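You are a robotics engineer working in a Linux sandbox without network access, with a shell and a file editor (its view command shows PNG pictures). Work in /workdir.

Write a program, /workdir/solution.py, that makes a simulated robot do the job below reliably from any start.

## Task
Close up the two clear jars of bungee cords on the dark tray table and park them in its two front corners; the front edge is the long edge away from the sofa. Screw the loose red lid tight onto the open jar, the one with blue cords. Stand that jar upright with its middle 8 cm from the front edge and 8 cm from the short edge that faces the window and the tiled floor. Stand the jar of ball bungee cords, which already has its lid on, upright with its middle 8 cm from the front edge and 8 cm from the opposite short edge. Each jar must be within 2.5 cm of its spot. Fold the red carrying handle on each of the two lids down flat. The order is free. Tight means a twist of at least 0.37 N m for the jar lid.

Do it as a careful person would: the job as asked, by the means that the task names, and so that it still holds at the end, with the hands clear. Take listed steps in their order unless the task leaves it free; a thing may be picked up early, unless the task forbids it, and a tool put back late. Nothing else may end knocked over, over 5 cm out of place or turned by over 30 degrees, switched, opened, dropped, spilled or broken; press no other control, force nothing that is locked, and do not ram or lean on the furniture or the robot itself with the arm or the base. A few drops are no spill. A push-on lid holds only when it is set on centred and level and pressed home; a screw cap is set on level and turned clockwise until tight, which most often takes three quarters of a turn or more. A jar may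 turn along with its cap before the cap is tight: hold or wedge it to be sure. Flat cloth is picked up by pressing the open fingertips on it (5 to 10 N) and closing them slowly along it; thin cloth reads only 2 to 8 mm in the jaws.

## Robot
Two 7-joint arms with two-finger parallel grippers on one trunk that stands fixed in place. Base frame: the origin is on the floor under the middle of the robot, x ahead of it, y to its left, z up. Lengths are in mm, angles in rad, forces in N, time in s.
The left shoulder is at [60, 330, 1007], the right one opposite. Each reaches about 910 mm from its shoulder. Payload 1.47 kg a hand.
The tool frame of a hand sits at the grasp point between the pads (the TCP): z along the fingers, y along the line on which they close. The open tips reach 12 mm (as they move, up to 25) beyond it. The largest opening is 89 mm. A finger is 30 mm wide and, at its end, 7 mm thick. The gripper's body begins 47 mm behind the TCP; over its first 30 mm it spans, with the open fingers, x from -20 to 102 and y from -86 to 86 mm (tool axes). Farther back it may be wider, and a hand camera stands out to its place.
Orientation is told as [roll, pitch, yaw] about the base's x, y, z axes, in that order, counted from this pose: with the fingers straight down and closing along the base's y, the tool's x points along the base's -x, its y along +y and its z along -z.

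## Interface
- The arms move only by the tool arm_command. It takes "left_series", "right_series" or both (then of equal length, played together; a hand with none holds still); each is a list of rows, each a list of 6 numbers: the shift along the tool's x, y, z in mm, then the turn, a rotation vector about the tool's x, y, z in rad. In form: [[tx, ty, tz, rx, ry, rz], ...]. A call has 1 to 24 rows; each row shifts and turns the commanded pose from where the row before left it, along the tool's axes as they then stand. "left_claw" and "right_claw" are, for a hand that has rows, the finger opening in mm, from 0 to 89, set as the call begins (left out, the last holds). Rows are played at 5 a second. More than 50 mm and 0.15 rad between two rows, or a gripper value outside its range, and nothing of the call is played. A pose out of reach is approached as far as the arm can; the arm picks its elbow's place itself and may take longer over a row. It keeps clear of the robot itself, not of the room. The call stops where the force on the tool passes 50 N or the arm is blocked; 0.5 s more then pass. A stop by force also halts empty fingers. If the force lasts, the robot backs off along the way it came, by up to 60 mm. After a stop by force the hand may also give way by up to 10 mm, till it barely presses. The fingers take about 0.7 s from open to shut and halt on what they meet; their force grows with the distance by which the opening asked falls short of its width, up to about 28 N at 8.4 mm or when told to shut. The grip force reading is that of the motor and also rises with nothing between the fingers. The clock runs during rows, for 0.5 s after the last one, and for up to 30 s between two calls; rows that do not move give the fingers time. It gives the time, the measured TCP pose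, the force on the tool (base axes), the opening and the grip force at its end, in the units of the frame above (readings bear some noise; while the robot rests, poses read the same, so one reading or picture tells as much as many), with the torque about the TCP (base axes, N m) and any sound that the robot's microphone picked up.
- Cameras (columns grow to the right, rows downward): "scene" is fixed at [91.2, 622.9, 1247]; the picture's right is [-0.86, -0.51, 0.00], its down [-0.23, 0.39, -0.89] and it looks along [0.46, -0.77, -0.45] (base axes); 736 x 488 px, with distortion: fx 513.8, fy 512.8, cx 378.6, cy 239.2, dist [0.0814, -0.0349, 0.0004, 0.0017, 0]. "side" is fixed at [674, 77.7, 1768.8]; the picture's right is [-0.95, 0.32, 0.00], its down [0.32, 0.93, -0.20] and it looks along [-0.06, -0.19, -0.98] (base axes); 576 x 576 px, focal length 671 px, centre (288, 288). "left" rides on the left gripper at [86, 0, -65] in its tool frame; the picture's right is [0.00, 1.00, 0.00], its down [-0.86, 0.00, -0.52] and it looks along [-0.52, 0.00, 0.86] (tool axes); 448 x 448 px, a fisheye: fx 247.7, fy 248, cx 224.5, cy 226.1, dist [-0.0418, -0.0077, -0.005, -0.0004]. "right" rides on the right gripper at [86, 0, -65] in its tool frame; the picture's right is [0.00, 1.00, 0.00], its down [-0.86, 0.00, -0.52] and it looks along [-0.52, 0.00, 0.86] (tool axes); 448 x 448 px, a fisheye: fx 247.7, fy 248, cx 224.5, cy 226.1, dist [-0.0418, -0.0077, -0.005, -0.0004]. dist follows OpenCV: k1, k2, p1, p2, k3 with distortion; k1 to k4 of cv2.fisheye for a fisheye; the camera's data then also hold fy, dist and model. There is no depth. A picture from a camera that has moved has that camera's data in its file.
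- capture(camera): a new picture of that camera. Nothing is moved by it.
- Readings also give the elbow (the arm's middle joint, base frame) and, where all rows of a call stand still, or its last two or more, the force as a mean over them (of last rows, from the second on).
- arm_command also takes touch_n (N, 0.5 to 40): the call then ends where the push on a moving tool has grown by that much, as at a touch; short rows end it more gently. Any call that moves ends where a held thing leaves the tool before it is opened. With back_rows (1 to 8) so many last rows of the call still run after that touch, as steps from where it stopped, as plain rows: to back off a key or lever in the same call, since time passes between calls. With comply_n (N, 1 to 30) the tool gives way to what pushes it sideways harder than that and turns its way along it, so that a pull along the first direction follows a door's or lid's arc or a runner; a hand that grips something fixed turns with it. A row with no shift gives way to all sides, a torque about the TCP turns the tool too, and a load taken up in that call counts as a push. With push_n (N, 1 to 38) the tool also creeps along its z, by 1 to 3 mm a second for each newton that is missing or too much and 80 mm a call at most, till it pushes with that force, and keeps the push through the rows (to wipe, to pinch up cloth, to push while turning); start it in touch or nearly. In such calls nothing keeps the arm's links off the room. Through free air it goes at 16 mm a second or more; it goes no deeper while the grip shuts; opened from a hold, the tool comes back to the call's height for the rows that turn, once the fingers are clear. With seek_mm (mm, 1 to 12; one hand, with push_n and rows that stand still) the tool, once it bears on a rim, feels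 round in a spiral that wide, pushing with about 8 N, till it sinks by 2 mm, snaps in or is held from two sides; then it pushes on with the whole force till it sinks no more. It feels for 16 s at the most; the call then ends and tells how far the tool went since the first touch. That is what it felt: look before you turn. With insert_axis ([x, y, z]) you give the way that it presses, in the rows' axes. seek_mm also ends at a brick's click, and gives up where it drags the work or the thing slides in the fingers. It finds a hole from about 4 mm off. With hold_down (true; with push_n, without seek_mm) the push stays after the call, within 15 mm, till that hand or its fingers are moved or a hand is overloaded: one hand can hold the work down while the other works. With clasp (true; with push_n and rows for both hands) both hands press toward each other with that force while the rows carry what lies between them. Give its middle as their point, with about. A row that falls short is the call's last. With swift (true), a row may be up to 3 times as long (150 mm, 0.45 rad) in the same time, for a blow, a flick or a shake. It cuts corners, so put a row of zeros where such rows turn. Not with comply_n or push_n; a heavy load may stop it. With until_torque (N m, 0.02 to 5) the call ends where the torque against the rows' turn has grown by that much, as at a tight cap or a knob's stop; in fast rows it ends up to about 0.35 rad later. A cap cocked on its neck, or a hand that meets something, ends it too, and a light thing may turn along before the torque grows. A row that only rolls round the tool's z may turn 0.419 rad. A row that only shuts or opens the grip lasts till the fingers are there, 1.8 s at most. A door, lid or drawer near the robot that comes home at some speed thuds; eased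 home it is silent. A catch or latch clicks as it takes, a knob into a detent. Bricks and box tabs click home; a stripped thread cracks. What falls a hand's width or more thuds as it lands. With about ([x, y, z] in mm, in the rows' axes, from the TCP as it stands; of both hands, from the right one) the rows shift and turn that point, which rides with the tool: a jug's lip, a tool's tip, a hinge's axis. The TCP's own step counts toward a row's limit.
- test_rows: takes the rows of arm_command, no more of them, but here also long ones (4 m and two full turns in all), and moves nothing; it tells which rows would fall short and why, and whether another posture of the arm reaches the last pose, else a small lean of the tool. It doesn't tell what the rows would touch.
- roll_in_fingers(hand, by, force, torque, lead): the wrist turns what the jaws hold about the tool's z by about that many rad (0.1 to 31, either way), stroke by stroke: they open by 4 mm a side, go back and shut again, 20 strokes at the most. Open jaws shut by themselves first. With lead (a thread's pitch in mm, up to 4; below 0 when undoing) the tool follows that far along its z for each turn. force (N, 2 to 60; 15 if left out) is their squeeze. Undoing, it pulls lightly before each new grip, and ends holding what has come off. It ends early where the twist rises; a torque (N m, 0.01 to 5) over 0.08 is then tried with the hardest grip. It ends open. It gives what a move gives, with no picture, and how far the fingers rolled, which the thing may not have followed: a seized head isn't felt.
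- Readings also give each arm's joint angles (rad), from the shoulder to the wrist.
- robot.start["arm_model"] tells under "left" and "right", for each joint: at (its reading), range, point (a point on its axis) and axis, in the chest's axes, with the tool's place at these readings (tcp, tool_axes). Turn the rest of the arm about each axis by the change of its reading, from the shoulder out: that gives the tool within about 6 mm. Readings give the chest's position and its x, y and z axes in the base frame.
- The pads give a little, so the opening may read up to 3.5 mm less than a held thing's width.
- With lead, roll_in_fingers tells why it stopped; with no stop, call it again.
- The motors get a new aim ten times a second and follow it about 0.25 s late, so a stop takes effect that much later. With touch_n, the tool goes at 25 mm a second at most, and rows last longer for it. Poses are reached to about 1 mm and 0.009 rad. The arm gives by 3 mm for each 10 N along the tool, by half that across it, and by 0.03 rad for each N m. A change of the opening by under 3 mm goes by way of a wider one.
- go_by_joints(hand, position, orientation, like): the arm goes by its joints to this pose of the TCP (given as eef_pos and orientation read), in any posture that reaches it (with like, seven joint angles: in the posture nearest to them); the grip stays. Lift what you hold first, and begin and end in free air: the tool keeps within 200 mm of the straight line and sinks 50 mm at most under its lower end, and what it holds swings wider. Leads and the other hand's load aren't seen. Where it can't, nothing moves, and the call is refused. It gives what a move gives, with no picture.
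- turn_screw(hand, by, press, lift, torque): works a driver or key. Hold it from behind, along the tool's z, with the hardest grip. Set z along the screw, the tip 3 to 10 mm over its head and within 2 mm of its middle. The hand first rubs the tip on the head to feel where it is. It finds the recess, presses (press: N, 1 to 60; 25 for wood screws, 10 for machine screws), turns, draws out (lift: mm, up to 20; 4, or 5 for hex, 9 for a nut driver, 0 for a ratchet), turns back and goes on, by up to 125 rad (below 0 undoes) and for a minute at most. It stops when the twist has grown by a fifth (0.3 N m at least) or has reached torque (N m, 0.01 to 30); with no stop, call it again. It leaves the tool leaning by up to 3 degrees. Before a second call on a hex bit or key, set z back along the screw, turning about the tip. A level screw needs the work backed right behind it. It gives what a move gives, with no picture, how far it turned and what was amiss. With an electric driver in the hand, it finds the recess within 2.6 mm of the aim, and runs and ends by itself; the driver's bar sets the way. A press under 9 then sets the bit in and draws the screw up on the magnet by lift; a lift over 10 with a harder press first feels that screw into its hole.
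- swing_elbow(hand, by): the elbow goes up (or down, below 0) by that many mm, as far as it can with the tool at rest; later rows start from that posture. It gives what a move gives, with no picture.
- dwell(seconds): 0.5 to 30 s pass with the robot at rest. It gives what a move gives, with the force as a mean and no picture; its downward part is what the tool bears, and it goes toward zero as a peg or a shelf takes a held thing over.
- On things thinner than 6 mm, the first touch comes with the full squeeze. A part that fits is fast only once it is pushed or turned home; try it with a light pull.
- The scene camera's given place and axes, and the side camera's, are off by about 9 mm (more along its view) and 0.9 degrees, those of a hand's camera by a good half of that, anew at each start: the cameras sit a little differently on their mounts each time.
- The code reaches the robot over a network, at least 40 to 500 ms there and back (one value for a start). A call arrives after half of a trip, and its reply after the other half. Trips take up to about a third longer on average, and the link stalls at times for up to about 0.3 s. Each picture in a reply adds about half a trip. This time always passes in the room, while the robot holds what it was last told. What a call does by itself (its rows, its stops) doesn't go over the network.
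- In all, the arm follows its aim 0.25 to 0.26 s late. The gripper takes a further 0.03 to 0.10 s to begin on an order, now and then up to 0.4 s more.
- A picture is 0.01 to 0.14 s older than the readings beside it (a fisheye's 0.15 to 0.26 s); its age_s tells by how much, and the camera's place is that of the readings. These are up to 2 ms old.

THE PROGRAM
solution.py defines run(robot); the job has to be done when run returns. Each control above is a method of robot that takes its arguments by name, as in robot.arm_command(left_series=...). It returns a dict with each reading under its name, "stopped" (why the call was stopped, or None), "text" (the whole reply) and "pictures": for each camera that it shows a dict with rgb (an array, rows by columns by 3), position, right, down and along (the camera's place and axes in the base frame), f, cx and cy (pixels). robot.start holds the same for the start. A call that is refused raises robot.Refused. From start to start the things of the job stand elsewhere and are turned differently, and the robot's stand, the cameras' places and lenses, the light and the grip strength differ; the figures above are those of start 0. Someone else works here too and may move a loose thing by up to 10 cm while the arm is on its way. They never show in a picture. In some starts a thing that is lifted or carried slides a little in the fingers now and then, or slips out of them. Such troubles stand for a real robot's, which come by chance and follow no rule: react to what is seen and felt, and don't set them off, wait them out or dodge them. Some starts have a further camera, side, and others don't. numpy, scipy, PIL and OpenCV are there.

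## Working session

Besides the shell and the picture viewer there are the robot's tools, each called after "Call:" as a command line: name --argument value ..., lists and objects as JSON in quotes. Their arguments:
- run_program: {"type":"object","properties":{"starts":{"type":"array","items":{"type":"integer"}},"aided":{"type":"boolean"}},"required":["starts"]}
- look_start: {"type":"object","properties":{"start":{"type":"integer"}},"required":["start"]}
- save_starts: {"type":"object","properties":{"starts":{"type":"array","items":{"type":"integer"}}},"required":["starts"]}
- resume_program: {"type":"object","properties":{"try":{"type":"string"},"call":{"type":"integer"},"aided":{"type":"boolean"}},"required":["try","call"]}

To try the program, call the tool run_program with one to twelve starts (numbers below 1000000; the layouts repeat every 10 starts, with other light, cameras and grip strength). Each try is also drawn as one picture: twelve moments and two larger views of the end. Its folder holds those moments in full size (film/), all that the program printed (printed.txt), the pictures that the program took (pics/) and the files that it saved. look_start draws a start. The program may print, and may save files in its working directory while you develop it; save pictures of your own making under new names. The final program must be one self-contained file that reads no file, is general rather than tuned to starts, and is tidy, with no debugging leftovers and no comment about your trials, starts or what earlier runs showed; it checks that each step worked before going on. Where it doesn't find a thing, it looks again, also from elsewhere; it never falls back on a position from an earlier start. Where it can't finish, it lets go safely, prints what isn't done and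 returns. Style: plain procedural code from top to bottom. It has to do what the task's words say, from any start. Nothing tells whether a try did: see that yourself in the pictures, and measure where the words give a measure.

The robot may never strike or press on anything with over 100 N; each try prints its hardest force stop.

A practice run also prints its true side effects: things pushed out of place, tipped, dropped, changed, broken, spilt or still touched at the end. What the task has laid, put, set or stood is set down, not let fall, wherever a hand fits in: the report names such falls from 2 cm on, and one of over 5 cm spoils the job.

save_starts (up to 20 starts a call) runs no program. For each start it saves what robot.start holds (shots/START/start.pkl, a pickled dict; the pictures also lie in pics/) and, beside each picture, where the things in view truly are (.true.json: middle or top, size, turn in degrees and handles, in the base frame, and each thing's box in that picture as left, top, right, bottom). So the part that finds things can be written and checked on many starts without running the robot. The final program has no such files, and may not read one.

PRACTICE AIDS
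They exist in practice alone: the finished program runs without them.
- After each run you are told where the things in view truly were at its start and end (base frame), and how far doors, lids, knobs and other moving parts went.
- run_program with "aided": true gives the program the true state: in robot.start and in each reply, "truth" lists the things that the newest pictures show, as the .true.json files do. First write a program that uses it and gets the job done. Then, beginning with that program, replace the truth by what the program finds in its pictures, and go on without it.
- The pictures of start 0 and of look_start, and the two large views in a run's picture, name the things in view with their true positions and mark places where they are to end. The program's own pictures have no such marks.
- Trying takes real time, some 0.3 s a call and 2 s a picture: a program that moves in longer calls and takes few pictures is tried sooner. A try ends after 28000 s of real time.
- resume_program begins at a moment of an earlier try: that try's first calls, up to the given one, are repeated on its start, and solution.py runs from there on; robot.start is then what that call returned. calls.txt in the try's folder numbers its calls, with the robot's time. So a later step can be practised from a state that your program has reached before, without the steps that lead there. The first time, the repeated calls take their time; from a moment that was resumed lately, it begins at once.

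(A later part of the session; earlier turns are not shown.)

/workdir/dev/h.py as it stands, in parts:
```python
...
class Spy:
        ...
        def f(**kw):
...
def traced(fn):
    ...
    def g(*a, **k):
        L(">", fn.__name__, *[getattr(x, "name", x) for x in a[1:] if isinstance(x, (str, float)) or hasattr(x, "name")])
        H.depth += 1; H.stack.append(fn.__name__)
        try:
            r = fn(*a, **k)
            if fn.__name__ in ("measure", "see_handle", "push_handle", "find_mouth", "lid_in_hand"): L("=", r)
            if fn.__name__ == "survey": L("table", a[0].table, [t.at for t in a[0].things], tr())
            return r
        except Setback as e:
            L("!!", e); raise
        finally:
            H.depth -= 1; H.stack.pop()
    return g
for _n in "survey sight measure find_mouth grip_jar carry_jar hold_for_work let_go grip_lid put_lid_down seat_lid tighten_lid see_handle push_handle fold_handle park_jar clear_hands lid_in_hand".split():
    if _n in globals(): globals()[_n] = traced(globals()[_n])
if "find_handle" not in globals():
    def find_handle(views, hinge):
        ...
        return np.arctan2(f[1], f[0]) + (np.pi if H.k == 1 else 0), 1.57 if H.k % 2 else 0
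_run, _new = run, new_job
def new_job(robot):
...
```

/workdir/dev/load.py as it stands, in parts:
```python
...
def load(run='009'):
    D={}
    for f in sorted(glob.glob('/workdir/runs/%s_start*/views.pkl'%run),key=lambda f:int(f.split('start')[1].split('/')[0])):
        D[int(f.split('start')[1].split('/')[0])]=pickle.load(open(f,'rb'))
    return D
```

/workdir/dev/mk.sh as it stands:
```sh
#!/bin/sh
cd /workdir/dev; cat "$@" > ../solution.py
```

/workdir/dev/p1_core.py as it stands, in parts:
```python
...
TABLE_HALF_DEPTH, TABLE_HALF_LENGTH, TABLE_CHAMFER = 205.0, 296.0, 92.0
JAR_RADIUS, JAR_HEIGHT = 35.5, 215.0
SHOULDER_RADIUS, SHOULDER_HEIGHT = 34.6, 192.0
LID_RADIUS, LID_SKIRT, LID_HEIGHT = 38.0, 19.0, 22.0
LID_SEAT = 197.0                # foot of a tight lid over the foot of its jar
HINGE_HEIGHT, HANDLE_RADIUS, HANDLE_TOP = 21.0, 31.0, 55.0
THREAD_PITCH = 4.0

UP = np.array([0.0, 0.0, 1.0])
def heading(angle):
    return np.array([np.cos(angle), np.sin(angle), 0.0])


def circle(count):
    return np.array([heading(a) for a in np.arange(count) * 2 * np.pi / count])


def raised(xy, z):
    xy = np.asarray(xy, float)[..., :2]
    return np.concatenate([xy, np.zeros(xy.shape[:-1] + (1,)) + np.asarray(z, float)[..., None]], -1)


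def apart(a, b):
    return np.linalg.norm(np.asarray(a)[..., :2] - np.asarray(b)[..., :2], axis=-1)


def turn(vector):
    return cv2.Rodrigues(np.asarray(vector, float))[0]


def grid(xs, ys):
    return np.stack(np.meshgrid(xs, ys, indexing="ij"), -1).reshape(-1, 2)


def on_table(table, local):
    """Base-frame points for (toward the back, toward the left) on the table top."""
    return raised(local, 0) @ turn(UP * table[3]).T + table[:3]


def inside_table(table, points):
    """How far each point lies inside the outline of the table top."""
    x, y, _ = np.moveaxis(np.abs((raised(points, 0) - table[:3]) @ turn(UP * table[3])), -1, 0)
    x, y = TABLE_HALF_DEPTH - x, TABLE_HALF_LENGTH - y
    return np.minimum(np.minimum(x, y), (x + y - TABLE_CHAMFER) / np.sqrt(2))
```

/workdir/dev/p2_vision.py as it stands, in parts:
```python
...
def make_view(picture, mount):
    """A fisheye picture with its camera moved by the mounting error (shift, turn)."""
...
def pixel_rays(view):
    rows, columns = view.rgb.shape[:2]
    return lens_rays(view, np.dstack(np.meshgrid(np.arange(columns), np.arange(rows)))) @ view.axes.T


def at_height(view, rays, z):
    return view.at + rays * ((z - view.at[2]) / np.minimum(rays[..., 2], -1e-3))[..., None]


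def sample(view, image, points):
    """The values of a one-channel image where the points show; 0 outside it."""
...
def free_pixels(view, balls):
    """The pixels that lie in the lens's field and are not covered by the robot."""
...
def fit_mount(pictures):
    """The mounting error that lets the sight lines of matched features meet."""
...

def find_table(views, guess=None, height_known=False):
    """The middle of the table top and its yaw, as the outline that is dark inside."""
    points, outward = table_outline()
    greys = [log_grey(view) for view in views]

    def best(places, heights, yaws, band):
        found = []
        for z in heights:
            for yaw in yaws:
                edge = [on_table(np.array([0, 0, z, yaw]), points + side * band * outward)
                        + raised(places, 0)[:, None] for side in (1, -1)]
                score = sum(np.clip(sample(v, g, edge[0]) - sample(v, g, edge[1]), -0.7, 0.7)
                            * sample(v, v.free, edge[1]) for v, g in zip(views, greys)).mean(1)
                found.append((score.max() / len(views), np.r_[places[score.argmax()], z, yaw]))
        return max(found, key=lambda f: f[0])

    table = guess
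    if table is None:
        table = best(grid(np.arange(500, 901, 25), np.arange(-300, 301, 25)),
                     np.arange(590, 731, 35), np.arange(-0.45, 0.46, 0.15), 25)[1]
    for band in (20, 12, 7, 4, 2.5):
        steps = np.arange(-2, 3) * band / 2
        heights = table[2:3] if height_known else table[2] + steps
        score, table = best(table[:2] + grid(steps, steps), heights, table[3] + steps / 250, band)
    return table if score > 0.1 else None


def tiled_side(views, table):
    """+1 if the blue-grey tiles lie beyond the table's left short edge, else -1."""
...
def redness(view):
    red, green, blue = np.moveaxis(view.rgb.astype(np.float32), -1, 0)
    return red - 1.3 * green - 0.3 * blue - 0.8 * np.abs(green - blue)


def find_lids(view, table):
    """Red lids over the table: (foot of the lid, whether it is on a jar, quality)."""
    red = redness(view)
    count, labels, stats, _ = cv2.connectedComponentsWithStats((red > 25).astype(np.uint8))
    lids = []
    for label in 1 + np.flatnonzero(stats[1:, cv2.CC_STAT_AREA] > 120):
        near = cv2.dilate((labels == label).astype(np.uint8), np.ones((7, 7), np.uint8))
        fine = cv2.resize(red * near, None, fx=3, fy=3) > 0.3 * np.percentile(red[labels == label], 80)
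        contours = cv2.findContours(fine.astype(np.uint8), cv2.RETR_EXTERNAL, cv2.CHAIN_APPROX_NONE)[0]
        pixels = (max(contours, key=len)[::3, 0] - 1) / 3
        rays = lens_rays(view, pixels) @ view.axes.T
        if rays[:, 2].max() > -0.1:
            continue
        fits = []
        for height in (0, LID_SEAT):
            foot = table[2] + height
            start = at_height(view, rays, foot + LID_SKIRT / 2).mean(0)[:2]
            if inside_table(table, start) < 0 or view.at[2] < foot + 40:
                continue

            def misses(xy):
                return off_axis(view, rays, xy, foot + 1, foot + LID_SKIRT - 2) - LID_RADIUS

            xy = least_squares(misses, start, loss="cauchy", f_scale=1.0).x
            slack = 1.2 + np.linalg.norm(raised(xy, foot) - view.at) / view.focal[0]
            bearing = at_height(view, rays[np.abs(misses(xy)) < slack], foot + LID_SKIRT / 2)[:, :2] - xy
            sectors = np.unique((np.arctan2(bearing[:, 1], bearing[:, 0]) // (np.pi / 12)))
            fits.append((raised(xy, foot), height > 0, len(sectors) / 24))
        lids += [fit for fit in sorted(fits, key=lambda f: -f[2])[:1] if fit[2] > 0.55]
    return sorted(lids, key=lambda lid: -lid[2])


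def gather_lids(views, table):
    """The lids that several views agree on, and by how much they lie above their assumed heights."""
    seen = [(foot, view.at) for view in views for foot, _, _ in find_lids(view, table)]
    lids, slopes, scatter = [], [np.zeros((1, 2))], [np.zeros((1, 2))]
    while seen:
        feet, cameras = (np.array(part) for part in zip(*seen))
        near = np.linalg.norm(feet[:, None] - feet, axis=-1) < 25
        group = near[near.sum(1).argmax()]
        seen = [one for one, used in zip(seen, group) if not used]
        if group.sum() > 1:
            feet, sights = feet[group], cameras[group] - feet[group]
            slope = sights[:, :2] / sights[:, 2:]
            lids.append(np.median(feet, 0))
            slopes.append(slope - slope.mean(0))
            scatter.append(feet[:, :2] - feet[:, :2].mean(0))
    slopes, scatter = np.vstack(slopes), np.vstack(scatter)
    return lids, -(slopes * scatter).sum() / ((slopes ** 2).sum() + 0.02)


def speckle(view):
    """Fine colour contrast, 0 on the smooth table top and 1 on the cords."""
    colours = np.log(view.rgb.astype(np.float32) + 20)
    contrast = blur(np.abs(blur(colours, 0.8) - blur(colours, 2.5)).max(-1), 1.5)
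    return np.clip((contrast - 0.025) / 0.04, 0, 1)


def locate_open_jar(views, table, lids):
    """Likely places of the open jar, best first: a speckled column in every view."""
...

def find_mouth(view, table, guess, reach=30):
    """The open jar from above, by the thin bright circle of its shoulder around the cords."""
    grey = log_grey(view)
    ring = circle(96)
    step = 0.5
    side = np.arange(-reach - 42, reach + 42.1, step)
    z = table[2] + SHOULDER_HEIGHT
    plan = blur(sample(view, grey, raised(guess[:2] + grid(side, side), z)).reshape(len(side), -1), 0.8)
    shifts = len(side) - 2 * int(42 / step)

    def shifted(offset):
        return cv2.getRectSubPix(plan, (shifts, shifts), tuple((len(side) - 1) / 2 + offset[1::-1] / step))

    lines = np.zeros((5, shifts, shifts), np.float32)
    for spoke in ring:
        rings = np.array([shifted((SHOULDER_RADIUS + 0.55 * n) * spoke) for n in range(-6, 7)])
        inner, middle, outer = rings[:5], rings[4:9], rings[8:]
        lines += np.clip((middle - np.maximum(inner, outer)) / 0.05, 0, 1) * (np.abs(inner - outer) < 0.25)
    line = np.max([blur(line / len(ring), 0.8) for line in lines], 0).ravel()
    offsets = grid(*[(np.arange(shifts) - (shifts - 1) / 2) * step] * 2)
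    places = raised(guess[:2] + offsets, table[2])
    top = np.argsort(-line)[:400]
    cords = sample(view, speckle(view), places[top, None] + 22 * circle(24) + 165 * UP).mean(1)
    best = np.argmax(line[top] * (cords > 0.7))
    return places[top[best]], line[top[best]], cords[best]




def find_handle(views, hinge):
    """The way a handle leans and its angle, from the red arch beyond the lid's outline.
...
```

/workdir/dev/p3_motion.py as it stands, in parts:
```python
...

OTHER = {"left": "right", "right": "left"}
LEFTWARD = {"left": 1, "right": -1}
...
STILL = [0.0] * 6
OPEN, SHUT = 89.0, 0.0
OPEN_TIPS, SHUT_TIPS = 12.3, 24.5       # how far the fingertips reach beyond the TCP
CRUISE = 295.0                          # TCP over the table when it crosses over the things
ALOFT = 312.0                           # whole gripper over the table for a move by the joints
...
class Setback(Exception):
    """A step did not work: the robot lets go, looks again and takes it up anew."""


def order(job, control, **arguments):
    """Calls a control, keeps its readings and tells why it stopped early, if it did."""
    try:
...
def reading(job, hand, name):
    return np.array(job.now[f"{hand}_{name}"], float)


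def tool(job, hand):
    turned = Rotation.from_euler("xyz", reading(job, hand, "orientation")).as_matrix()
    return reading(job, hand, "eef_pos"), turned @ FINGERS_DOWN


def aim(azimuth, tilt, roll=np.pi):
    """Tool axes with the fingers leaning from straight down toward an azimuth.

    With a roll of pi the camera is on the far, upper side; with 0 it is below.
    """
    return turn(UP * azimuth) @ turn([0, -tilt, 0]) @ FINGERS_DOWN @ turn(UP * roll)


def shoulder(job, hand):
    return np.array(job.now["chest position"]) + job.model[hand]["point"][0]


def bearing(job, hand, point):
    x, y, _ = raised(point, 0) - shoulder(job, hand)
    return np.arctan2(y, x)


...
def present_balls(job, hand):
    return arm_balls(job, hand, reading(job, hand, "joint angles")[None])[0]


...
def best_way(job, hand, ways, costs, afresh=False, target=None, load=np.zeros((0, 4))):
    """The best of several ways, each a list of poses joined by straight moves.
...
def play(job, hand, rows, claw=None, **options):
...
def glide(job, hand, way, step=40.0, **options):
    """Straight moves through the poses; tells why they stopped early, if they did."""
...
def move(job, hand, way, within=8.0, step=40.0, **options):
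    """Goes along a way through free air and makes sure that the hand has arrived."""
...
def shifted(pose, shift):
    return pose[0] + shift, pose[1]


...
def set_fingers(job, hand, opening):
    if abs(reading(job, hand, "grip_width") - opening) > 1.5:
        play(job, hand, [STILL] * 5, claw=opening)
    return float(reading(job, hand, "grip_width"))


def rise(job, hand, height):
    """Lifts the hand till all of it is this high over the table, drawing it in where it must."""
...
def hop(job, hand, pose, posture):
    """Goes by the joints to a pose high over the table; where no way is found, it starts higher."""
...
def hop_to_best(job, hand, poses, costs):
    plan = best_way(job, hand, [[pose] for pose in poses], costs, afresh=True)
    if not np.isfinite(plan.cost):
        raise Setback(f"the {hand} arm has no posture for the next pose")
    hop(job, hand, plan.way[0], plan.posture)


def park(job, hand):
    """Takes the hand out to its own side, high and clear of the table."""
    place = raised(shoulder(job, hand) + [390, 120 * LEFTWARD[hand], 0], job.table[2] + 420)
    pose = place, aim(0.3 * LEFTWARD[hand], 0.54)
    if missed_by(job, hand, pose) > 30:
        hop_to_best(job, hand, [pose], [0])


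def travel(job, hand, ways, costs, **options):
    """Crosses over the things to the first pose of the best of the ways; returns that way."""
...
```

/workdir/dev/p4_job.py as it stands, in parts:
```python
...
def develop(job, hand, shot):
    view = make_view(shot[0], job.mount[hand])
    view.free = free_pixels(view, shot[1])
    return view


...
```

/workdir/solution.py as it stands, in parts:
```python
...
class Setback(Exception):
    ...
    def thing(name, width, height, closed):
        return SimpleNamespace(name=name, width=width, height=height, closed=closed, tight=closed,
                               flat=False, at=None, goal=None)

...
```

```bash
cd /workdir/dev
cat > /tmp/d.py <<'E'
import pickle,glob,numpy as np,sys
from multiprocessing import Pool
src=''.join(open(f).read() for f in ('p1_core.py','p2_vision.py','p3_motion.py','p4_job.py'))
exec(src)
model=pickle.load(open(glob.glob('/workdir/shots/0/start.pkl')[0],'rb'))['arm_model']
def cords(view,table,at,lids):
    column=np.array([22*s+z*UP for s in circle(8) for z in (30,70,110,150)])
    rays=pixel_rays(view)
    usable=view.free&(inside_table(table,at_height(view,rays,table[2]))>16)
    pts=raised(at,table[2])+column
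    seen=sample(view,usable,pts).sum(); sp=sample(view,speckle(view)*usable,pts).sum()
    return seen,sp/(seen+1e-6)
def one(d):
    V=pickle.load(open(d+'/views.pkl','rb')); out=[];co=[]
    table=V[-1]['table']; mounts={v['hand']:v['mount'] for v in V}
    blue0=np.array(V[8]['truth']['blue-cord bungee jar']['centre'],float)
    for v in V:
        if 'see_handle' in v['stack']: continue
        job=SimpleNamespace(now=v['now'],model=model,mount=mounts)
        h=v['hand']
        view=develop(job,h,(v['pic'],np.vstack([present_balls(job,h)[7:],present_balls(job,OTHER[h])])))
        T=v['truth']; true=[T['ball bungee jar']['centre'],T['blue-cord bungee jar']['centre'],T['blue-cord bungee jar handle']['pivot']]
        for foot,on,q in find_lids(view,table):
            e=min(apart(foot,np.array(t,float)) for t in true)
            out.append((e,q,d[-7:],v['n'],on,apart(foot,view.at)))
        if v['n']<=13:
            co.append((apart(view.at,blue0),*cords(view,table,blue0,[]),max(cords(view,table,blue0+55*s,[])[1] for s in circle(6))))
    return out,co
import multiprocessing as mp
with mp.get_context('fork').Pool(4) as p: R=p.map(one,sorted(glob.glob('/workdir/runs/017_start*')))
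O=[o for r in R for o in r[0]]; print(len(O))
for o in sorted(O,key=lambda o:-o[0])[:14]: print(np.round(o[0],1),np.round(o[1],2),*o[2:5],round(o[5]))
C=np.array([c for r in R for c in r[1]])
for lo,hi in((0,45),(45,100),(100,170),(170,260),(260,500)):
    c=C[(C[:,0]>=lo)&(C[:,0]<hi)]; k=c[c[:,1]>16]
    if len(k): print(lo,hi,len(c),len(k),'true min %.2f med %.2f'%(k[:,2].min(),np.median(k[:,2])),'moved(max of 6) med %.2f max %.2f'%(np.median(k[:,3]),k[:,3].max()))
E
nproc; time python3 - < /tmp/d.py
```

```text
2
342
10.2 0.62 start25 37 False 15
9.8 0.67 start22 37 False 14
8.9 0.58 start25 39 False 11
4.9 0.88 start21 8 False 243
4.3 0.83 start24 36 True 334
4.0 0.62 start26 15 True 317
4.0 0.67 start25 17 True 394
3.9 1.0 start25 15 True 309
3.7 1.0 start24 9 True 189
3.7 1.0 start22 2 False 365
3.6 1.0 start22 9 True 189
3.5 0.79 start25 1 True 412
3.5 1.0 start20 9 True 184
3.5 1.0 start25 13 True 187
0 45 41 41 true min 0.88 med 0.97 moved(max of 6) med 0.79 max 1.00
45 100 8 8 true min 0.88 med 0.91 moved(max of 6) med 0.85 max 0.93
100 170 13 13 true min 0.90 med 0.95 moved(max of 6) med 0.80 max 1.00
170 260 20 20 true min 0.95 med 0.99 moved(max of 6) med 0.96 max 1.00
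260 500 22 18 true min 0.98 med 1.00 moved(max of 6) med 1.00 max 1.00
real	5m23.920s
user	7m32.805s
sys	0m53.503s
```

```bash
cd /workdir/dev; cat > /tmp/d.py <<'E'
import pickle,glob,numpy as np,re
for d in sorted(glob.glob('/workdir/runs/018_start*')):
    V=pickle.load(open(d+'/views.pkl','rb'))
    tb=[l for l in open(d+'/log.txt') if l.strip().startswith('table')][0]
    P=[np.array(eval(x)) for x in re.findall(r'array\((\[[^]]*\])',tb)]
    g=[v for v in V if v['stack'][-1]=='grip_jar']
    print(d[-2:],P[0][:2],round(np.linalg.norm(np.array(g[0]['pic']['position'])[:2]-P[0][:2])),P[1][:2],round(np.linalg.norm(np.array(g[4]['pic']['position'])[:2]-P[1][:2])))
E
python3 - < /tmp/d.py; grep -h "^ *= None" ../runs/01[78]_*/log.txt | wc -l
```

```text
27 [724.2  28.6] 2 [ 753.8 -151.1] 2
29 [656.9 -69.8] 2 [ 686.2 -249.9] 2
30 [768.1 -20.5] 3 [ 797.5 -200.9] 48
31 [655.   80.7] 6 [ 685.  -100.4] 5
32 [656.3 176.1] 5 [686.6  -4.3] 5
33 [704.9  35.9] 2 [ 736.3 -145. ] 3
34 [657.4 -44.2] 1 [ 687.3 -224.7] 2
35 [795.8 -20.9] 3 [ 825.2 -201.2] 80
36 [840.3  78.8] 1 [ 870.1 -100.9] 51
37 [723.   30.4] 6 [ 753.9 -150.2] 3
38 [719.4 -20.9] 4 [ 749.  -200.6] 2
39 [656.2 -69.5] 5 [ 686.2 -249.6] 1
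0
```

```bash
cd /workdir/dev; cp p4_job.py p4_old018.py; cat > p4_job.py <<'E'


# ---------------------------------------------------------------- looking

SEARCH_AREA = np.array([650.0, 0.0, 700.0, 0.0])    # where the cameras look till the table is found
CORNER = np.array([-122.0, 215.0])                  # from the table's middle, the jar just inside the tray's rim


def take_picture(job, hand):
    """A picture from the resting hand, and the balls that cover the robot in it."""
    order(job, "dwell", seconds=0.5)
    picture = job.robot.capture(camera=hand)["pictures"][hand]
    return picture, np.vstack([present_balls(job, hand)[7:], present_balls(job, OTHER[hand])])


def develop(job, hand, shot):
    view = make_view(shot[0], job.mount[hand])
    view.free = free_pixels(view, shot[1])
    return view


def develop_all(job, shots):
    return [develop(job, hand, shot) for hand in HANDS for shot in shots[hand]]


def look(job, hand):
    return develop(job, hand, take_picture(job, hand))


def camera_pose(job, hand, place, azimuth, tilt):
    axes = aim(azimuth, tilt)
    return place - axes @ job.camera[hand], axes


def tour(job):
    """Pictures of the table from four sides by each hand, unlike enough to calibrate its camera."""
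    shots = {hand: [] for hand in HANDS}
    pulls = np.array([0, 40, 80, 130])
    for hand in HANDS:
        side = LEFTWARD[hand]
        park(job, OTHER[hand])
        for back, left, swing, tilt in ((-170, 130, 0, 1.0), (-110, -120, 1.2, 0.8),
                                        (-30, 220, -1.2, 0.9), (50, 50, 0, 0.15)):
            place = on_table(job.table, np.array([back, side * left])) + 465 * UP
            away = bearing(job, hand, place)
            poses = [camera_pose(job, hand, place - pull * heading(away), away + side * swing, tilt) for pull in pulls]
            try:
                hop_to_best(job, hand, poses, pulls / 20)
            except Setback:
                continue
            shots[hand].append(take_picture(job, hand))
        park(job, hand)
        if len(shots[hand]) < 2:
            raise Setback(f"the {hand} camera does not get round the table")
    return shots


def go_above(job, hand, at):
    """Brings the camera as nearly over a point as the arm reaches, looking straight down."""
    away = bearing(job, hand, at)
    place = raised(at, job.table[2] + CRUISE + 105)
    options = [(pull, swing) for pull in (0, 15, 30, 50, 80, 120, 170) for swing in (0, -0.4, 0.4, -0.8, 0.8)]
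    ways = [[camera_pose(job, hand, place - pull * heading(away), away + swing, 0.54)] for pull, swing in options]
    travel(job, hand, ways, [pull / 12 + abs(swing) / 2 for pull, swing in options])


def measure(job, view, thing):
    """Where a view from above shows the thing, at or near its last place; None if it does not."""
    if thing is job.blue and not thing.closed:
        at, circle_seen, cords_seen = find_mouth(view, job.table, thing.at)
        return at if circle_seen > 0.42 and cords_seen > 0.7 else None
    others = [jar.at for jar in job.jars if jar is not thing and jar.closed and jar.at is not None]
    feet = [foot for foot, _ in find_lids(view, job.table)
            if on_jar(job.table, foot) == (thing is not job.lid) and apart(foot, thing.at) < 140
            and all(apart(foot, other) > 40 for other in others)]
    return raised(min(feet, key=lambda foot: apart(foot, thing.at)), job.table[2]) if feet else None


def check_places(job, view):
    """Makes sure that the view shows no lid where none is known to be."""
    known = np.array([thing.at for thing in job.things if thing.at is not None])
    if any(quality > 0.75 and apart(known, foot).min() > 22 for foot, quality in find_lids(view, job.table)):
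        raise Setback("something on the table has been moved")


def sight(job, hand, thing):
    """Looks at the thing from right above and notes its place."""
    for _ in range(3):
        go_above(job, hand, thing.at)
        view = look(job, hand)
        at = measure(job, view, thing)
        if at is None:
            raise Setback(f"{thing.name} is not where it was last seen")
        shift, thing.at = apart(at, thing.at), at
        if shift < 20:
            return check_places(job, view)
    raise Setback(f"{thing.name} is not seen at the same place twice")


def nearer_hand(job, at):
    return min(HANDS, key=lambda hand: apart(at, shoulder(job, hand)))


def sight_alone(job, thing):
    """Looks at the thing with the nearer hand, and leaves both hands parked."""
    hand = nearer_hand(job, thing.at)
    park(job, OTHER[hand])
    sight(job, hand, thing)
    park(job, hand)


def set_up(job):
    """Calibrates the hand cameras and finds the table and its two front corners; returns the views."""
    views = develop_all(job, job.first_shots)
    for _ in range(3):
        rough = find_table(views)
        job.table = SEARCH_AREA if rough is None else rough
        shots = tour(job)
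        job.mount = {hand: fit_mount([shot[0] for shot in job.first_shots[hand] + shots[hand]]) for hand in HANDS}
        views = develop_all(job, shots)
        if rough is None:
            continue
        for _ in range(2):
            rough = rough + [0, 0, gather_lids(views, rough)[1], 0]
        table = find_table(views, rough)
        if table is not None:
            job.table = table
            tiles = tiled_side(views, table)
            job.blue.goal, job.ball.goal = (on_table(table, CORNER * [1, side]) for side in (tiles, -tiles))
            return views
    raise Setback("the table is not found")


def survey(job):
    """Finds the jars and the loose lid anew."""
    blue, ball = job.blue, job.ball
    views = set_up(job) if blue.goal is None else develop_all(job, tour(job))
    lids = gather_lids(views, job.table)[0]
    loose = [raised(lid, job.table[2]) for lid in lids if not on_jar(job.table, lid)]
    closed = [raised(lid, job.table[2]) for lid in lids if on_jar(job.table, lid)][:2]
    job.lid.at = None
    if len(closed) == 2 and blue.at is not None:
        ball.at, blue.at = sorted(closed, key=lambda at: apart(at, ball.at) ** 2 - apart(at, blue.at) ** 2)
        blue.closed = True
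        return
    if not closed or blue.tight:
        raise Setback("a closed jar is not found")
    ball.at, job.lid.at = closed[0], loose[0] if loose else None
    blue.closed, job.lid.turned = False, None
    last_place = blue.at
    for place in locate_open_jar(views, job.table, lids):
        blue.at = place
        try:
            return sight_alone(job, blue)
        except Setback:
            continue
    blue.at = last_place
    raise Setback("the open jar is not found")


# ---------------------------------------------------------------- holding and carrying

GRIP_HEIGHT, GRIP_TILT = 140.0, 1.28
STAND_OFF, LIFT = 105.0, 12.0
SWINGS = (0.3, 0.5, 0.7, 0.9, 1.1, -0.3, -0.55, -0.8)


def side_pose(job, at, azimuth, back=0.0, lift=0.0):
    """The pose of a hand that grips a jar from the side, its camera hanging below."""
    return raised(at, job.table[2] + GRIP_HEIGHT + lift) - (3 + back) * heading(azimuth), aim(azimuth, GRIP_TILT, 0)


def side_azimuths(job, hand, at):
    """Directions to grip from, with their costs: best with the wrist a little outboard."""
    return [(bearing(job, hand, at) - LEFTWARD[hand] * swing, abs(swing - 0.6)) for swing in SWINGS]


def plan_grip(job, hand, jar):
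    azimuths, costs = zip(*side_azimuths(job, hand, jar.at))
    ways = [[side_pose(job, jar.at, azimuth, back, lift) for back, lift in ((STAND_OFF, 260), (STAND_OFF, 0), (0, 0))]
            for azimuth in azimuths]
    plan = best_way(job, hand, ways, costs, afresh=True, target=jar)
    plan.azimuth = azimuths[plan.index]
    return plan


def watch(job, watcher, jar, within):
    """Makes sure from above that the jar stands where the other hand is heading, and notes its place."""
    view = look(job, watcher)
    at = measure(job, view, jar)
    if at is None or apart(at, jar.at) > within:
        raise Setback(f"{jar.name} has moved")
    jar.at = at
    check_places(job, view)


def grip_jar(job, jar, wanted):
    """Grips the jar from the side, with the wanted hand if it can; returns the hand."""
    sight_alone(job, jar)
    plans = {hand: plan_grip(job, hand, jar) for hand in HANDS}
    hand = min(HANDS, key=lambda hand: plans[hand].cost + (0 if hand == wanted else 6))
    plan, watcher = plans[hand], OTHER[hand]
    if not np.isfinite(plan.cost):
        raise Setback(f"no hand gets at {jar.name}")
    set_fingers(job, hand, OPEN)
    hop(job, hand, plan.way[0], plan.posture)
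    move(job, hand, plan.way[1:2], step=20.0, touch_n=3.0)
    go_above(job, watcher, jar.at)
    watch(job, watcher, jar, 25)
    move(job, hand, [side_pose(job, jar.at, plan.azimuth, 80)], within=4)
    for back in (60, 25, 0):
        move(job, hand, [side_pose(job, jar.at, plan.azimuth, back)], within=2, step=10.0)
        watch(job, watcher, jar, 7)
    close_on(job, hand, jar)
    park(job, watcher)
    return hand


def close_on(job, hand, thing):
    job.held[hand] = thing
    width = set_fingers(job, hand, SHUT)
    if not thing.width - 6 < width < thing.width + 2.5:
        raise Setback(f"the fingers read {width:.0f} mm on {thing.name}")


def open_hand(job, hand):
    job.held[hand] = None
    set_fingers(job, hand, OPEN)


def holds(job, hand):
    return job.held[hand] is not None and reading(job, hand, "grip_width") > job.held[hand].width - 8


def check_held(job, hand):
    if not holds(job, hand):
        raise Setback(f"{job.held[hand].name} slipped out of the {hand} hand")


def set_down(job, hand, depth):
    """Lowers what the hand holds until it stands."""
    touched = glide(job, hand, [shifted(tool(job, hand), -depth * UP)], step=1.5, touch_n=2.0)
    check_held(job, hand)
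    if not touched:
        raise Setback(f"{job.held[hand].name} does not meet the table")


def carry_jar(job, hand, spots, costs):
    """Carries the held jar just over the table to the best spot that it can get to.

    Where the jar slides down onto the table or touches something, it is left there: False.
    """
    jar = job.held[hand]
    place, axes = tool(job, hand)
    centres = raised(np.tile(jar.at, (4, 1)), job.table[2] + np.linspace(25, jar.height - 30, 4))
    options = [(spot, azimuth, cost + more) for spot, cost in zip(spots, costs)
               for azimuth, more in side_azimuths(job, hand, spot)]
    ways = [[(place + LIFT * UP, axes)] + [side_pose(job, spot, azimuth, back, LIFT) for back in (0, STAND_OFF)]
            for spot, azimuth, _ in options]
    plan = best_way(job, hand, ways, [cost for _, _, cost in options], target=jar,
                    load=np.c_[(centres - place) @ axes, [LID_RADIUS] * 4])
    if not np.isfinite(plan.cost):
        raise Setback(f"there is no clear way for {jar.name}")
    arrived = True
    try:
        move(job, hand, plan.way[:1], step=6.0)
        order(job, "dwell", seconds=0.5)
        if reading(job, hand, "wrist_force")[2] > -JAR_WEIGHT / 2:
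            raise Setback(f"{jar.name} slid in the fingers as it was lifted")
        move(job, hand, plan.way[1:2], within=2, step=22.0, touch_n=2.5)
        set_down(job, hand, LIFT + 10)
    except Setback as setback:
        print(f"Setback: {setback}.")
        arrived = False
    place, axes = tool(job, hand)
    jar.at = raised(place + 3 * axes[:, 2], job.table[2])
    return arrived


def free_spots(job, thing, room):
    """Places well inside the table top that have this much room from the other things."""
    spots = on_table(job.table, grid(np.arange(-140, 141, 35), np.arange(-210, 211, 35)))
    spots = spots[inside_table(job.table, spots) > 60]
    for other in job.things:
        if other is not thing and other.at is not None:
            spots = spots[apart(spots, other.at) > room]
    return spots


def renew_grip(job, hand):
    """Lets the held jar stand free for a moment, and grips it again at the usual height and depth."""
    jar = job.held[hand]
    open_hand(job, hand)
    sight(job, OTHER[hand], jar)
    place, axes = tool(job, hand)
    azimuth = np.arctan2(axes[1, 2], axes[0, 2])
    in_line = place + (jar.at - place) @ heading(azimuth) * heading(azimuth)
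    move(job, hand, [side_pose(job, in_line, azimuth)], within=2, step=5.0)
    close_on(job, hand, jar)
    sight(job, OTHER[hand], jar)


def hold_for_work(job, jar, worker):
    """Has one hand hold the jar where the other, the worker, reaches it from above; returns the worker."""
    for _ in range(5):
        hand = grip_jar(job, jar, OTHER.get(worker))
        worker = worker or OTHER[hand]
        spots = free_spots(job, jar, 150)
        if not len(spots):
            raise Setback(f"there is no room to work on {jar.name}")
        reach = apart(spots, shoulder(job, worker))
        costs = (np.maximum(0, reach - 630) / 8 + np.maximum(0, 450 - reach) / 20 + apart(spots, jar.at) / 150
                 + apart(spots, on_table(job.table, np.array([-60, 0]))) / 100)
        best = np.argsort(costs)[:24]
        arrived = carry_jar(job, hand, spots[best], costs[best])
        if arrived and hand != worker and apart(jar.at, shoulder(job, worker)) < 675:
            renew_grip(job, hand)
            return worker
        let_go(job, hand)
    raise Setback(f"{jar.name} does not get within reach of both hands")


def let_go(job, hand):
    """Stands down what the hand still holds, opens it and takes it clear."""
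    place, axes = tool(job, hand)
    sideways = axes[2, 2] > -0.5
    if holds(job, hand):
        if job.held[hand] is job.lid and not job.blue.closed:
            put_lid_down(job, hand)
        elif sideways and place[2] > job.table[2] + GRIP_HEIGHT + 3:
            glide(job, hand, [(place - (LIFT + 15) * UP, axes)], step=1.5, touch_n=2.0)
    if job.held[hand] is not None:
        open_hand(job, hand)
    place, axes = tool(job, hand)
    if sideways and place[2] < job.table[2] + CRUISE:
        nearest = min([apart(jar.at, place) for jar in job.jars if jar.at is not None], default=np.inf)
        if nearest < STAND_OFF - 15:
            move(job, hand, [(place - (STAND_OFF - nearest) * raised(axes[:, 2], 0) + 4 * UP, axes)], step=15.0)
    rise(job, hand, ALOFT)


# ---------------------------------------------------------------- the lid

SEATING_TURNS = (0, 0.26, 0.13, -0.13, 0.06, 0.32, 0.19, -0.07)
LEAST_TURN = 2.0                        # a lid that gets hard sooner is cocked
LEAST_TWIST, FIRM_TWIST = 0.45, 0.57    # N m


def lid_ways(job, hand, at):
    """Ways down onto a lid on the table, and their costs: the fingers lean only where they must."""
    options = [(tilt, swing) for tilt in (0, 0.2, 0.4, 0.6) for swing in np.arange(-1.6, 1.61, 0.4)
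               if abs(swing * tilt) < 0.3]
    ways = [[(raised(at, job.table[2] + HINGE_HEIGHT + height), aim(bearing(job, hand, at) + swing, tilt))
             for height in (65, 0)] for tilt, swing in options]
    return ways, [abs(swing) / 2 + (4 + 4 * tilt if tilt else 0) for tilt, swing in options]


def grip_lid(job, hand):
    """Closes the fingers on the loose lid from above."""
    lid = job.lid
    set_fingers(job, hand, OPEN)
    for _ in range(3):
        sight(job, hand, lid)
        hover, grip = travel(job, hand, *lid_ways(job, hand, lid.at), target=lid)
        move(job, hand, [hover], within=3, step=30.0)
        at = measure(job, look(job, hand), lid)
        if at is not None and apart(at, lid.at) < 12:
            grip, lid.at = shifted(grip, at - lid.at), at
            move(job, hand, [shifted(grip, 45 * UP)], within=2)
            move(job, hand, [grip], within=2, step=5.0, touch_n=4.0)
            return close_on(job, hand, lid)
        lid.at = lid.at if at is None else at
    raise Setback("the lid is not found at rest")


def put_lid_down(job, hand):
    """Sets the held lid on a free spot that the hand reaches with upright fingers."""
    lid = job.lid
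    if tool(job, hand)[0][2] > job.table[2] + 60:
        rise(job, hand, CRUISE - 25)
    place, axes = tool(job, hand)
    spots = free_spots(job, lid, 125)
    costs = np.maximum(0, apart(spots, shoulder(job, hand)) - 640) / 8 + apart(spots, place) / 100
    best = np.argsort(costs)[:20]
    low, high = (job.table[2] + height for height in (HINGE_HEIGHT + 18, CRUISE))
    ways = [[(raised(place, z), axes), (raised(spot, z), axes), (raised(spot, low), axes)]
            for z in (max(low, place[2]), high) for spot in spots[best]]
    plan = best_way(job, hand, ways, np.r_[costs[best], costs[best] + 3], target=lid,
                    load=np.array([[0, 0, 0, LID_RADIUS]]))
    if not np.isfinite(plan.cost):
        raise Setback("there is no free spot for the lid")
    move(job, hand, plan.way, step=20.0)
    lid.at = raised(plan.way[-1][0], job.table[2])
    set_down(job, hand, 32)
    open_hand(job, hand)


def lid_edge(job, hand):
    """How far the held lid's skirt reaches beyond the TCP on the camera's side."""
    view = look(job, hand)
    place, axes = tool(job, hand)
    depths = np.arange(8, 40, 0.5)
    patch = np.array([[LID_RADIUS * heading(around) + depth * UP for depth in depths]
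                      for around in np.linspace(-0.5, 0.5, 11)])
    red = sample(view, redness(view) > 14, place + patch @ axes.T)
    return depths[0] + 0.5 * np.median(np.cumprod(red, 1).sum(1))


def press_lid_on(job, hand):
    """Takes the held lid to the held jar and presses it onto the neck; False if it slides or does not sink.

    The lid is a close fit: where it does not drop on, it is tried again a little turned.
    """
    edge = lid_edge(job, hand)
    on_rim = raised(job.blue.at, tool(job, hand)[0][2] + JAR_HEIGHT)
    swings = np.arange(-1.2, 1.21, 0.4)
    ways = [[(on_rim + height * UP, aim(bearing(job, hand, on_rim) + swing, 0)) for height in (40, 0)]
            for swing in swings]
    axes = travel(job, hand, ways, np.abs(swings), target=job.blue)[1][1]
    job.lid.at = None
    for twist in SEATING_TURNS:
        slide = lid_edge(job, hand) - edge
        check_held(job, hand)
        if abs(slide) > 2.5:
            print("Setback: the lid has slid in the fingers.")
            return False
        move(job, hand, [(on_rim + 6 * UP, axes @ turn(-twist * UP))], within=1.5, step=15.0, touch_n=4.0)
        play(job, hand, [STILL] * 4, push_n=8.0, seek_mm=7.0)
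        check_held(job, hand)
        pose = tool(job, hand)
        if 9 < on_rim[2] - pose[0][2] < 22:
            job.blue.closed, job.lid.turned = True, 0.0
            return True
        move(job, hand, [(raised(pose[0], on_rim[2] + 9), pose[1])], within=3, step=6.0)
    return False


def seat_lid(job, hand):
    """Fetches the loose lid, bringing it within upright reach first, and seats it on the held jar."""
    for _ in range(5):
        grip_lid(job, hand)
        if tool(job, hand)[1][2, 2] < -0.995 and press_lid_on(job, hand):
            return
        put_lid_down(job, hand)
        sight(job, hand, job.blue)
    raise Setback("the lid does not get onto the neck")


def take_lid_off(job, hand):
    """Takes off a lid that lies loose or cocked on the held jar, and sets it on the table."""
    place = raised(job.blue.at, job.table[2] + JAR_HEIGHT + HINGE_HEIGHT - 9)
    axes = aim(bearing(job, hand, place) - 1.1, 0)
    set_fingers(job, hand, OPEN)
    way = travel(job, hand, [[(place + height * UP, axes) for height in (50, 0)]], [0], target=job.blue)
    move(job, hand, way[:1], within=2)
    move(job, hand, way[1:], within=2, step=5.0, touch_n=4.0)
    close_on(job, hand, job.lid)
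    play(job, hand, [[0, 0, 0, 0, 0, -0.13]] * 17)
    move(job, hand, [shifted(tool(job, hand), 35 * UP)], step=5.0, touch_n=8.0)
    job.blue.closed = False
    put_lid_down(job, hand)
    sight(job, hand, job.blue)


def tighten_lid(job, hand):
    """Turns the seated lid clockwise in strokes, and at last in small steps up to a firm twist."""
    place = raised(job.blue.at, job.table[2] + LID_SEAT + HINGE_HEIGHT + 2)
    away = bearing(job, hand, place)
    wound = aim(away + 1.3, 0)
    for _ in range(8):
        open_hand(job, hand)
        if apart(tool(job, hand)[0], place) > 15:
            way = travel(job, hand, [[(place + 45 * UP, aim(away, 0))]], [0], target=job.blue)
            move(job, hand, way, within=2)
        move(job, hand, [(place, aim(away, 0)), (place, wound)], within=2, step=15.0)
        close_on(job, hand, job.lid)
        got_hard = play(job, hand, [[0, 0, 0, 0, 0, 0.13]] * 20, push_n=6.0, until_torque=0.25)
        job.lid.turned += Rotation.from_matrix(wound.T @ tool(job, hand)[1]).magnitude()
        check_held(job, OTHER[hand])
        if got_hard and job.lid.turned < LEAST_TURN:
            job.lid.turned = None
            raise Setback("the lid is cocked on the neck")
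        if got_hard:
            twists = [0.0]
            while len(twists) < 16 and twists[-1] < FIRM_TWIST:
                play(job, hand, [[0, 0, 0, 0, 0, 0.04]] + [STILL] * 3)
                twists.append(reading(job, hand, "wrist_torque")[2])
            if twists[-1] >= FIRM_TWIST or sorted(twists)[-3] > LEAST_TWIST:
                job.blue.tight = True
                return open_hand(job, hand)
    raise Setback("the lid does not get tight")


# ---------------------------------------------------------------- the handles

def hinge_of(job, jar):
    return raised(jar.at, job.table[2] + LID_SEAT + HINGE_HEIGHT)


def see_handle(job, hand, jar, toward):
    """Looks at the handle from close by, from behind it if it is known which way it leans."""
    hinge = hinge_of(job, jar)
    away = bearing(job, hand, hinge)
    if toward is not None:
        away += np.clip((toward - away) % (2 * np.pi) - np.pi, -1.3, 1.3)
    poses = [(hinge + 3 * UP, aim(away + swing, 0)) for swing in (-0.9, 0, 0.9)]
    set_fingers(job, hand, OPEN)
    if apart(tool(job, hand)[0], hinge) > 4:
        move(job, hand, travel(job, hand, [[shifted(poses[0], 45 * UP)]], [0], target=jar), within=2)
    views = []
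    for pose in poses:
        move(job, hand, [pose], step=15.0, within=3)
        views.append(look(job, hand))
    move(job, hand, [shifted(poses[-1], 68 * UP)])
    return find_handle(views, hinge)


def push_handle(job, hand, jar, toward):
    """Pushes the handle over with the shut fingertips and presses it down; False if it blocks."""
    hinge = hinge_of(job, jar)
    away = bearing(job, hand, hinge)
    axes = aim(away + (toward - away) % np.pi - np.pi / 2, 0)

    def over(along, height):
        return hinge + along * heading(toward) + (SHUT_TIPS + height) * UP, axes

    set_fingers(job, hand, SHUT)
    move(job, hand, [over(0, 46), over(-28, 46)], within=3)
    move(job, hand, [over(-28, 14)], step=8.0, within=2)
    blocked = glide(job, hand, [over(20, 14)], step=2.0, touch_n=2.0)
    if blocked and (tool(job, hand)[0] - hinge) @ heading(toward) < 5:
        move(job, hand, [over(-26, 14), over(-26, 46)], step=10.0)
        return False
    move(job, hand, [over(20, 22), over(28, 22)], step=6.0, within=3)
    play(job, hand, [STILL] * 18, push_n=4.0)
    move(job, hand, [over(28, 46)], step=15.0)
    return True


def fold_handle(job, hand, jar):
    """Folds the handle of the held jar flat; it folds one way only."""
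    toward = None
    for _ in range(5):
        toward, angle = see_handle(job, hand, jar, toward)
        if angle == 0:
            jar.flat = True
            return
        if not push_handle(job, hand, jar, toward):
            toward += np.pi
            push_handle(job, hand, jar, toward)
        check_held(job, OTHER[hand])
    raise Setback(f"the handle of {jar.name} does not lie flat")


# ---------------------------------------------------------------- the job

def parked(jar):
    return jar.at is not None and apart(jar.at, jar.goal) < 8


def park_jar(job, jar, hand):
    """Carries the jar to its corner, in stages if the way is not clear, and checks its place."""
    for _ in range(6):
        hand = hand or grip_jar(job, jar, None)
        spots = free_spots(job, jar, 110)
        spots = np.vstack([jar.goal, spots[np.argsort(apart(spots, jar.goal))[:40:2]]])
        carry_jar(job, hand, spots, np.where(apart(spots, jar.goal) < 1, 0, 8 + apart(spots, jar.goal) / 40))
        let_go(job, hand)
        park(job, hand)
        sight_alone(job, jar)
        if parked(jar):
            return
        hand = None
    raise Setback(f"{jar.name} does not get to its corner")


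def finish_jar(job, jar):
    """Closes the jar if it is open, folds its handle and parks it."""
    holder = None
    if not (jar.tight and jar.flat):
        if not jar.closed and job.lid.at is None:
            raise Setback("the loose lid is not found")
        worker = hold_for_work(job, jar, None if jar.closed else nearer_hand(job, job.lid.at))
        if not jar.tight:
            if jar.closed and job.lid.turned is None:
                take_lid_off(job, worker)
            if not jar.closed:
                seat_lid(job, worker)
            tighten_lid(job, worker)
        fold_handle(job, worker, jar)
        sight(job, worker, jar)
        park(job, worker)
        holder = OTHER[worker]
    if holder or not parked(jar):
        park_jar(job, jar, holder)


def not_done(job):
    steps = [] if job.blue.tight else ["the loose lid is not screwed tight"]
    for jar in job.jars:
        steps += [] if jar.flat else [f"the handle of {jar.name} is not folded"]
        steps += [] if parked(jar) else [f"{jar.name} is not in its corner"]
    return steps


def clear_hands(job):
    """Lets go with both hands, the one at the lid first, and takes them out of the way."""
    for hand in sorted(HANDS, key=lambda hand: (job.held[hand] is not job.lid, -tool(job, hand)[0][2])):
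        for step in (let_go, park):
            try:
                step(job, hand)
            except FAILURES as failure:
                print(f"While clearing the {hand} hand: {failure}.")


def new_thing(name, width, height, **state):
    return SimpleNamespace(name=name, width=width, height=height, at=None, **state)


def new_job(robot):
    """All that the program knows: the last readings, the cameras, the table and the things."""
    blue, ball = (
        new_thing(name, 2 * JAR_RADIUS, LID_SEAT + HANDLE_TOP, closed=closed, tight=closed, flat=False, goal=None)
        for name, closed in (("the jar of blue cords", False), ("the jar of ball cords", True)))
    lid = new_thing("the loose lid", 2 * LID_RADIUS, HANDLE_TOP, turned=None)
    job = SimpleNamespace(
        robot=robot, now=robot.start, model=robot.start["arm_model"], table=SEARCH_AREA,
        blue=blue, ball=ball, lid=lid, jars=[blue, ball], things=[blue, ball, lid],
        held={}, mount={}, camera={}, first_shots={})
    grippers = np.vstack([present_balls(job, hand)[7:] for hand in HANDS])
    for hand in HANDS:
        picture = robot.start["pictures"][hand]
        place, axes = tool(job, hand)
        job.held[hand] = None
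        job.mount[hand] = np.zeros(6)
        job.camera[hand] = (picture["position"] - place) @ axes
        job.first_shots[hand] = [(picture, grippers)]
    return job


def run(robot):
    job = new_job(robot)
    for attempt in range(8):
        try:
            survey(job)
            for jar in job.jars:
                finish_jar(job, jar)
            for jar in job.jars:
                sight_alone(job, jar)
            if not not_done(job):
                break
        except FAILURES as failure:
            print(f"Setback: {failure}.")
            clear_hands(job)
            if attempt >= 2:
                job.jars.reverse()
    print("Not done: " + "; ".join(not_done(job)) + "." if not_done(job) else "Done.")
E
python3 - <<'E'
p=open('p1_core.py').read()
p=p.replace("THREAD_PITCH = 4.0\n","").replace("JAR_RADIUS, JAR_HEIGHT = 35.5, 215.0","JAR_RADIUS, JAR_HEIGHT, JAR_WEIGHT = 35.5, 215.0, 3.3")
p=p.rstrip('\n')+'''


def on_jar(table, lid):
    return lid[2] > table[2] + JAR_HEIGHT / 2


'''
open('p1_core.py','w').write(p)

p=open('p2_vision.py').read()
def rep(a,b):
    global p
    assert p.count(a)==1,a
    p=p.replace(a,b)
rep('''def find_table(views, guess=None, height_known=False):
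    """The middle of the table top and its yaw, as the outline that is dark inside."""''','''def find_table(views, guess=None):
    """The middle of the table top and its yaw, as the outline that is dark inside; a guess fixes its height."""''')
rep("heights = table[2:3] if height_known else table[2] + steps","heights = table[2] + steps if guess is None else table[2:3]")
rep('''"""Red lids over the table: (foot of the lid, whether it is on a jar, quality)."""''','''"""The red lids on the table, on a jar or on a jar's rim: the foot of each, and how much of it fits."""''')
rep("for height in (0, LID_SEAT):","for height, doubt in ((0, 0), (LID_SEAT, 0), (JAR_HEIGHT, 0.2)):")
rep("fits.append((raised(xy, foot), height > 0, len(sectors) / 24))","fits.append((raised(xy, foot), len(sectors) / 24 - doubt))")
rep("lids += [fit for fit in sorted(fits, key=lambda f: -f[2])[:1] if fit[2] > 0.55]\n    return sorted(lids, key=lambda lid: -lid[2])","lids += [fit for fit in sorted(fits, key=lambda f: -f[1])[:1] if fit[1] > 0.55]\n    return lids")
rep("for foot, _, _ in find_lids(view, table)]","for foot, _ in find_lids(view, table)]")
rep('''        seen = [one for one, used in zip(seen, group) if not used]
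        if group.sum() > 1:
            feet, sights = feet[group], cameras[group] - feet[group]
            slope = sights[:, :2] / sights[:, 2:]
            lids.append(np.median(feet, 0))
''','''        seen = [one for one, used in zip(seen, group) if not used]
        feet, sights = feet[group], cameras[group] - feet[group]
        middle = np.median(feet, 0)
        if len(feet) > 1 and all(apart(middle, lid) > 55 for lid in lids):
            slope = sights[:, :2] / sights[:, 2:]
            lids.append(middle)
''')
rep("def find_mouth(view, table, guess, reach=30):","def find_mouth(view, table, guess, reach=45):")
rep("line[top[best]], cords[best]\n\n\n\n\n","line[top[best]], cords[best]\n\n\n")
open('p2_vision.py','w').write(p)

p=open('p3_motion.py').read()
rep('OTHER = {"left"','HANDS = ("left", "right")\nOTHER = {"left"')
rep("OPEN_TIPS, SHUT_TIPS = 12.3, 24.5       # how far the fingertips reach beyond the TCP","SHUT_TIPS = 24.5                        # how far the shut fingertips reach beyond the TCP")
rep('''and takes it up anew."""
''','''and takes it up anew."""


FAILURES = (Setback, ValueError, IndexError, cv2.error)
''')
open('p3_motion.py','w').write(p)

p=open('h.py').read()
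rep('"find_mouth", "lid_in_hand"): L','"find_mouth", "lid_edge", "carry_jar", "press_lid_on"): L')
rep('clear_hands lid_in_hand"','clear_hands lid_edge press_lid_on take_lid_off renew_grip"')
i=p.index('if "find_handle" not in globals()'); j=p.index('_run, _new')
p=p[:i]+p[j:]
open('h.py','w').write(p)
E
./mk.sh p1_core.py p2_vision.py p3_motion.py p4_job.py h.py; python3 -m pyflakes ../solution.py 2>&1 | head; awk 'length>120{print FILENAME": "FNR}' p[1-4]_[cvmj]*.py
```

```text
python3.13: No module named pyflakes
```

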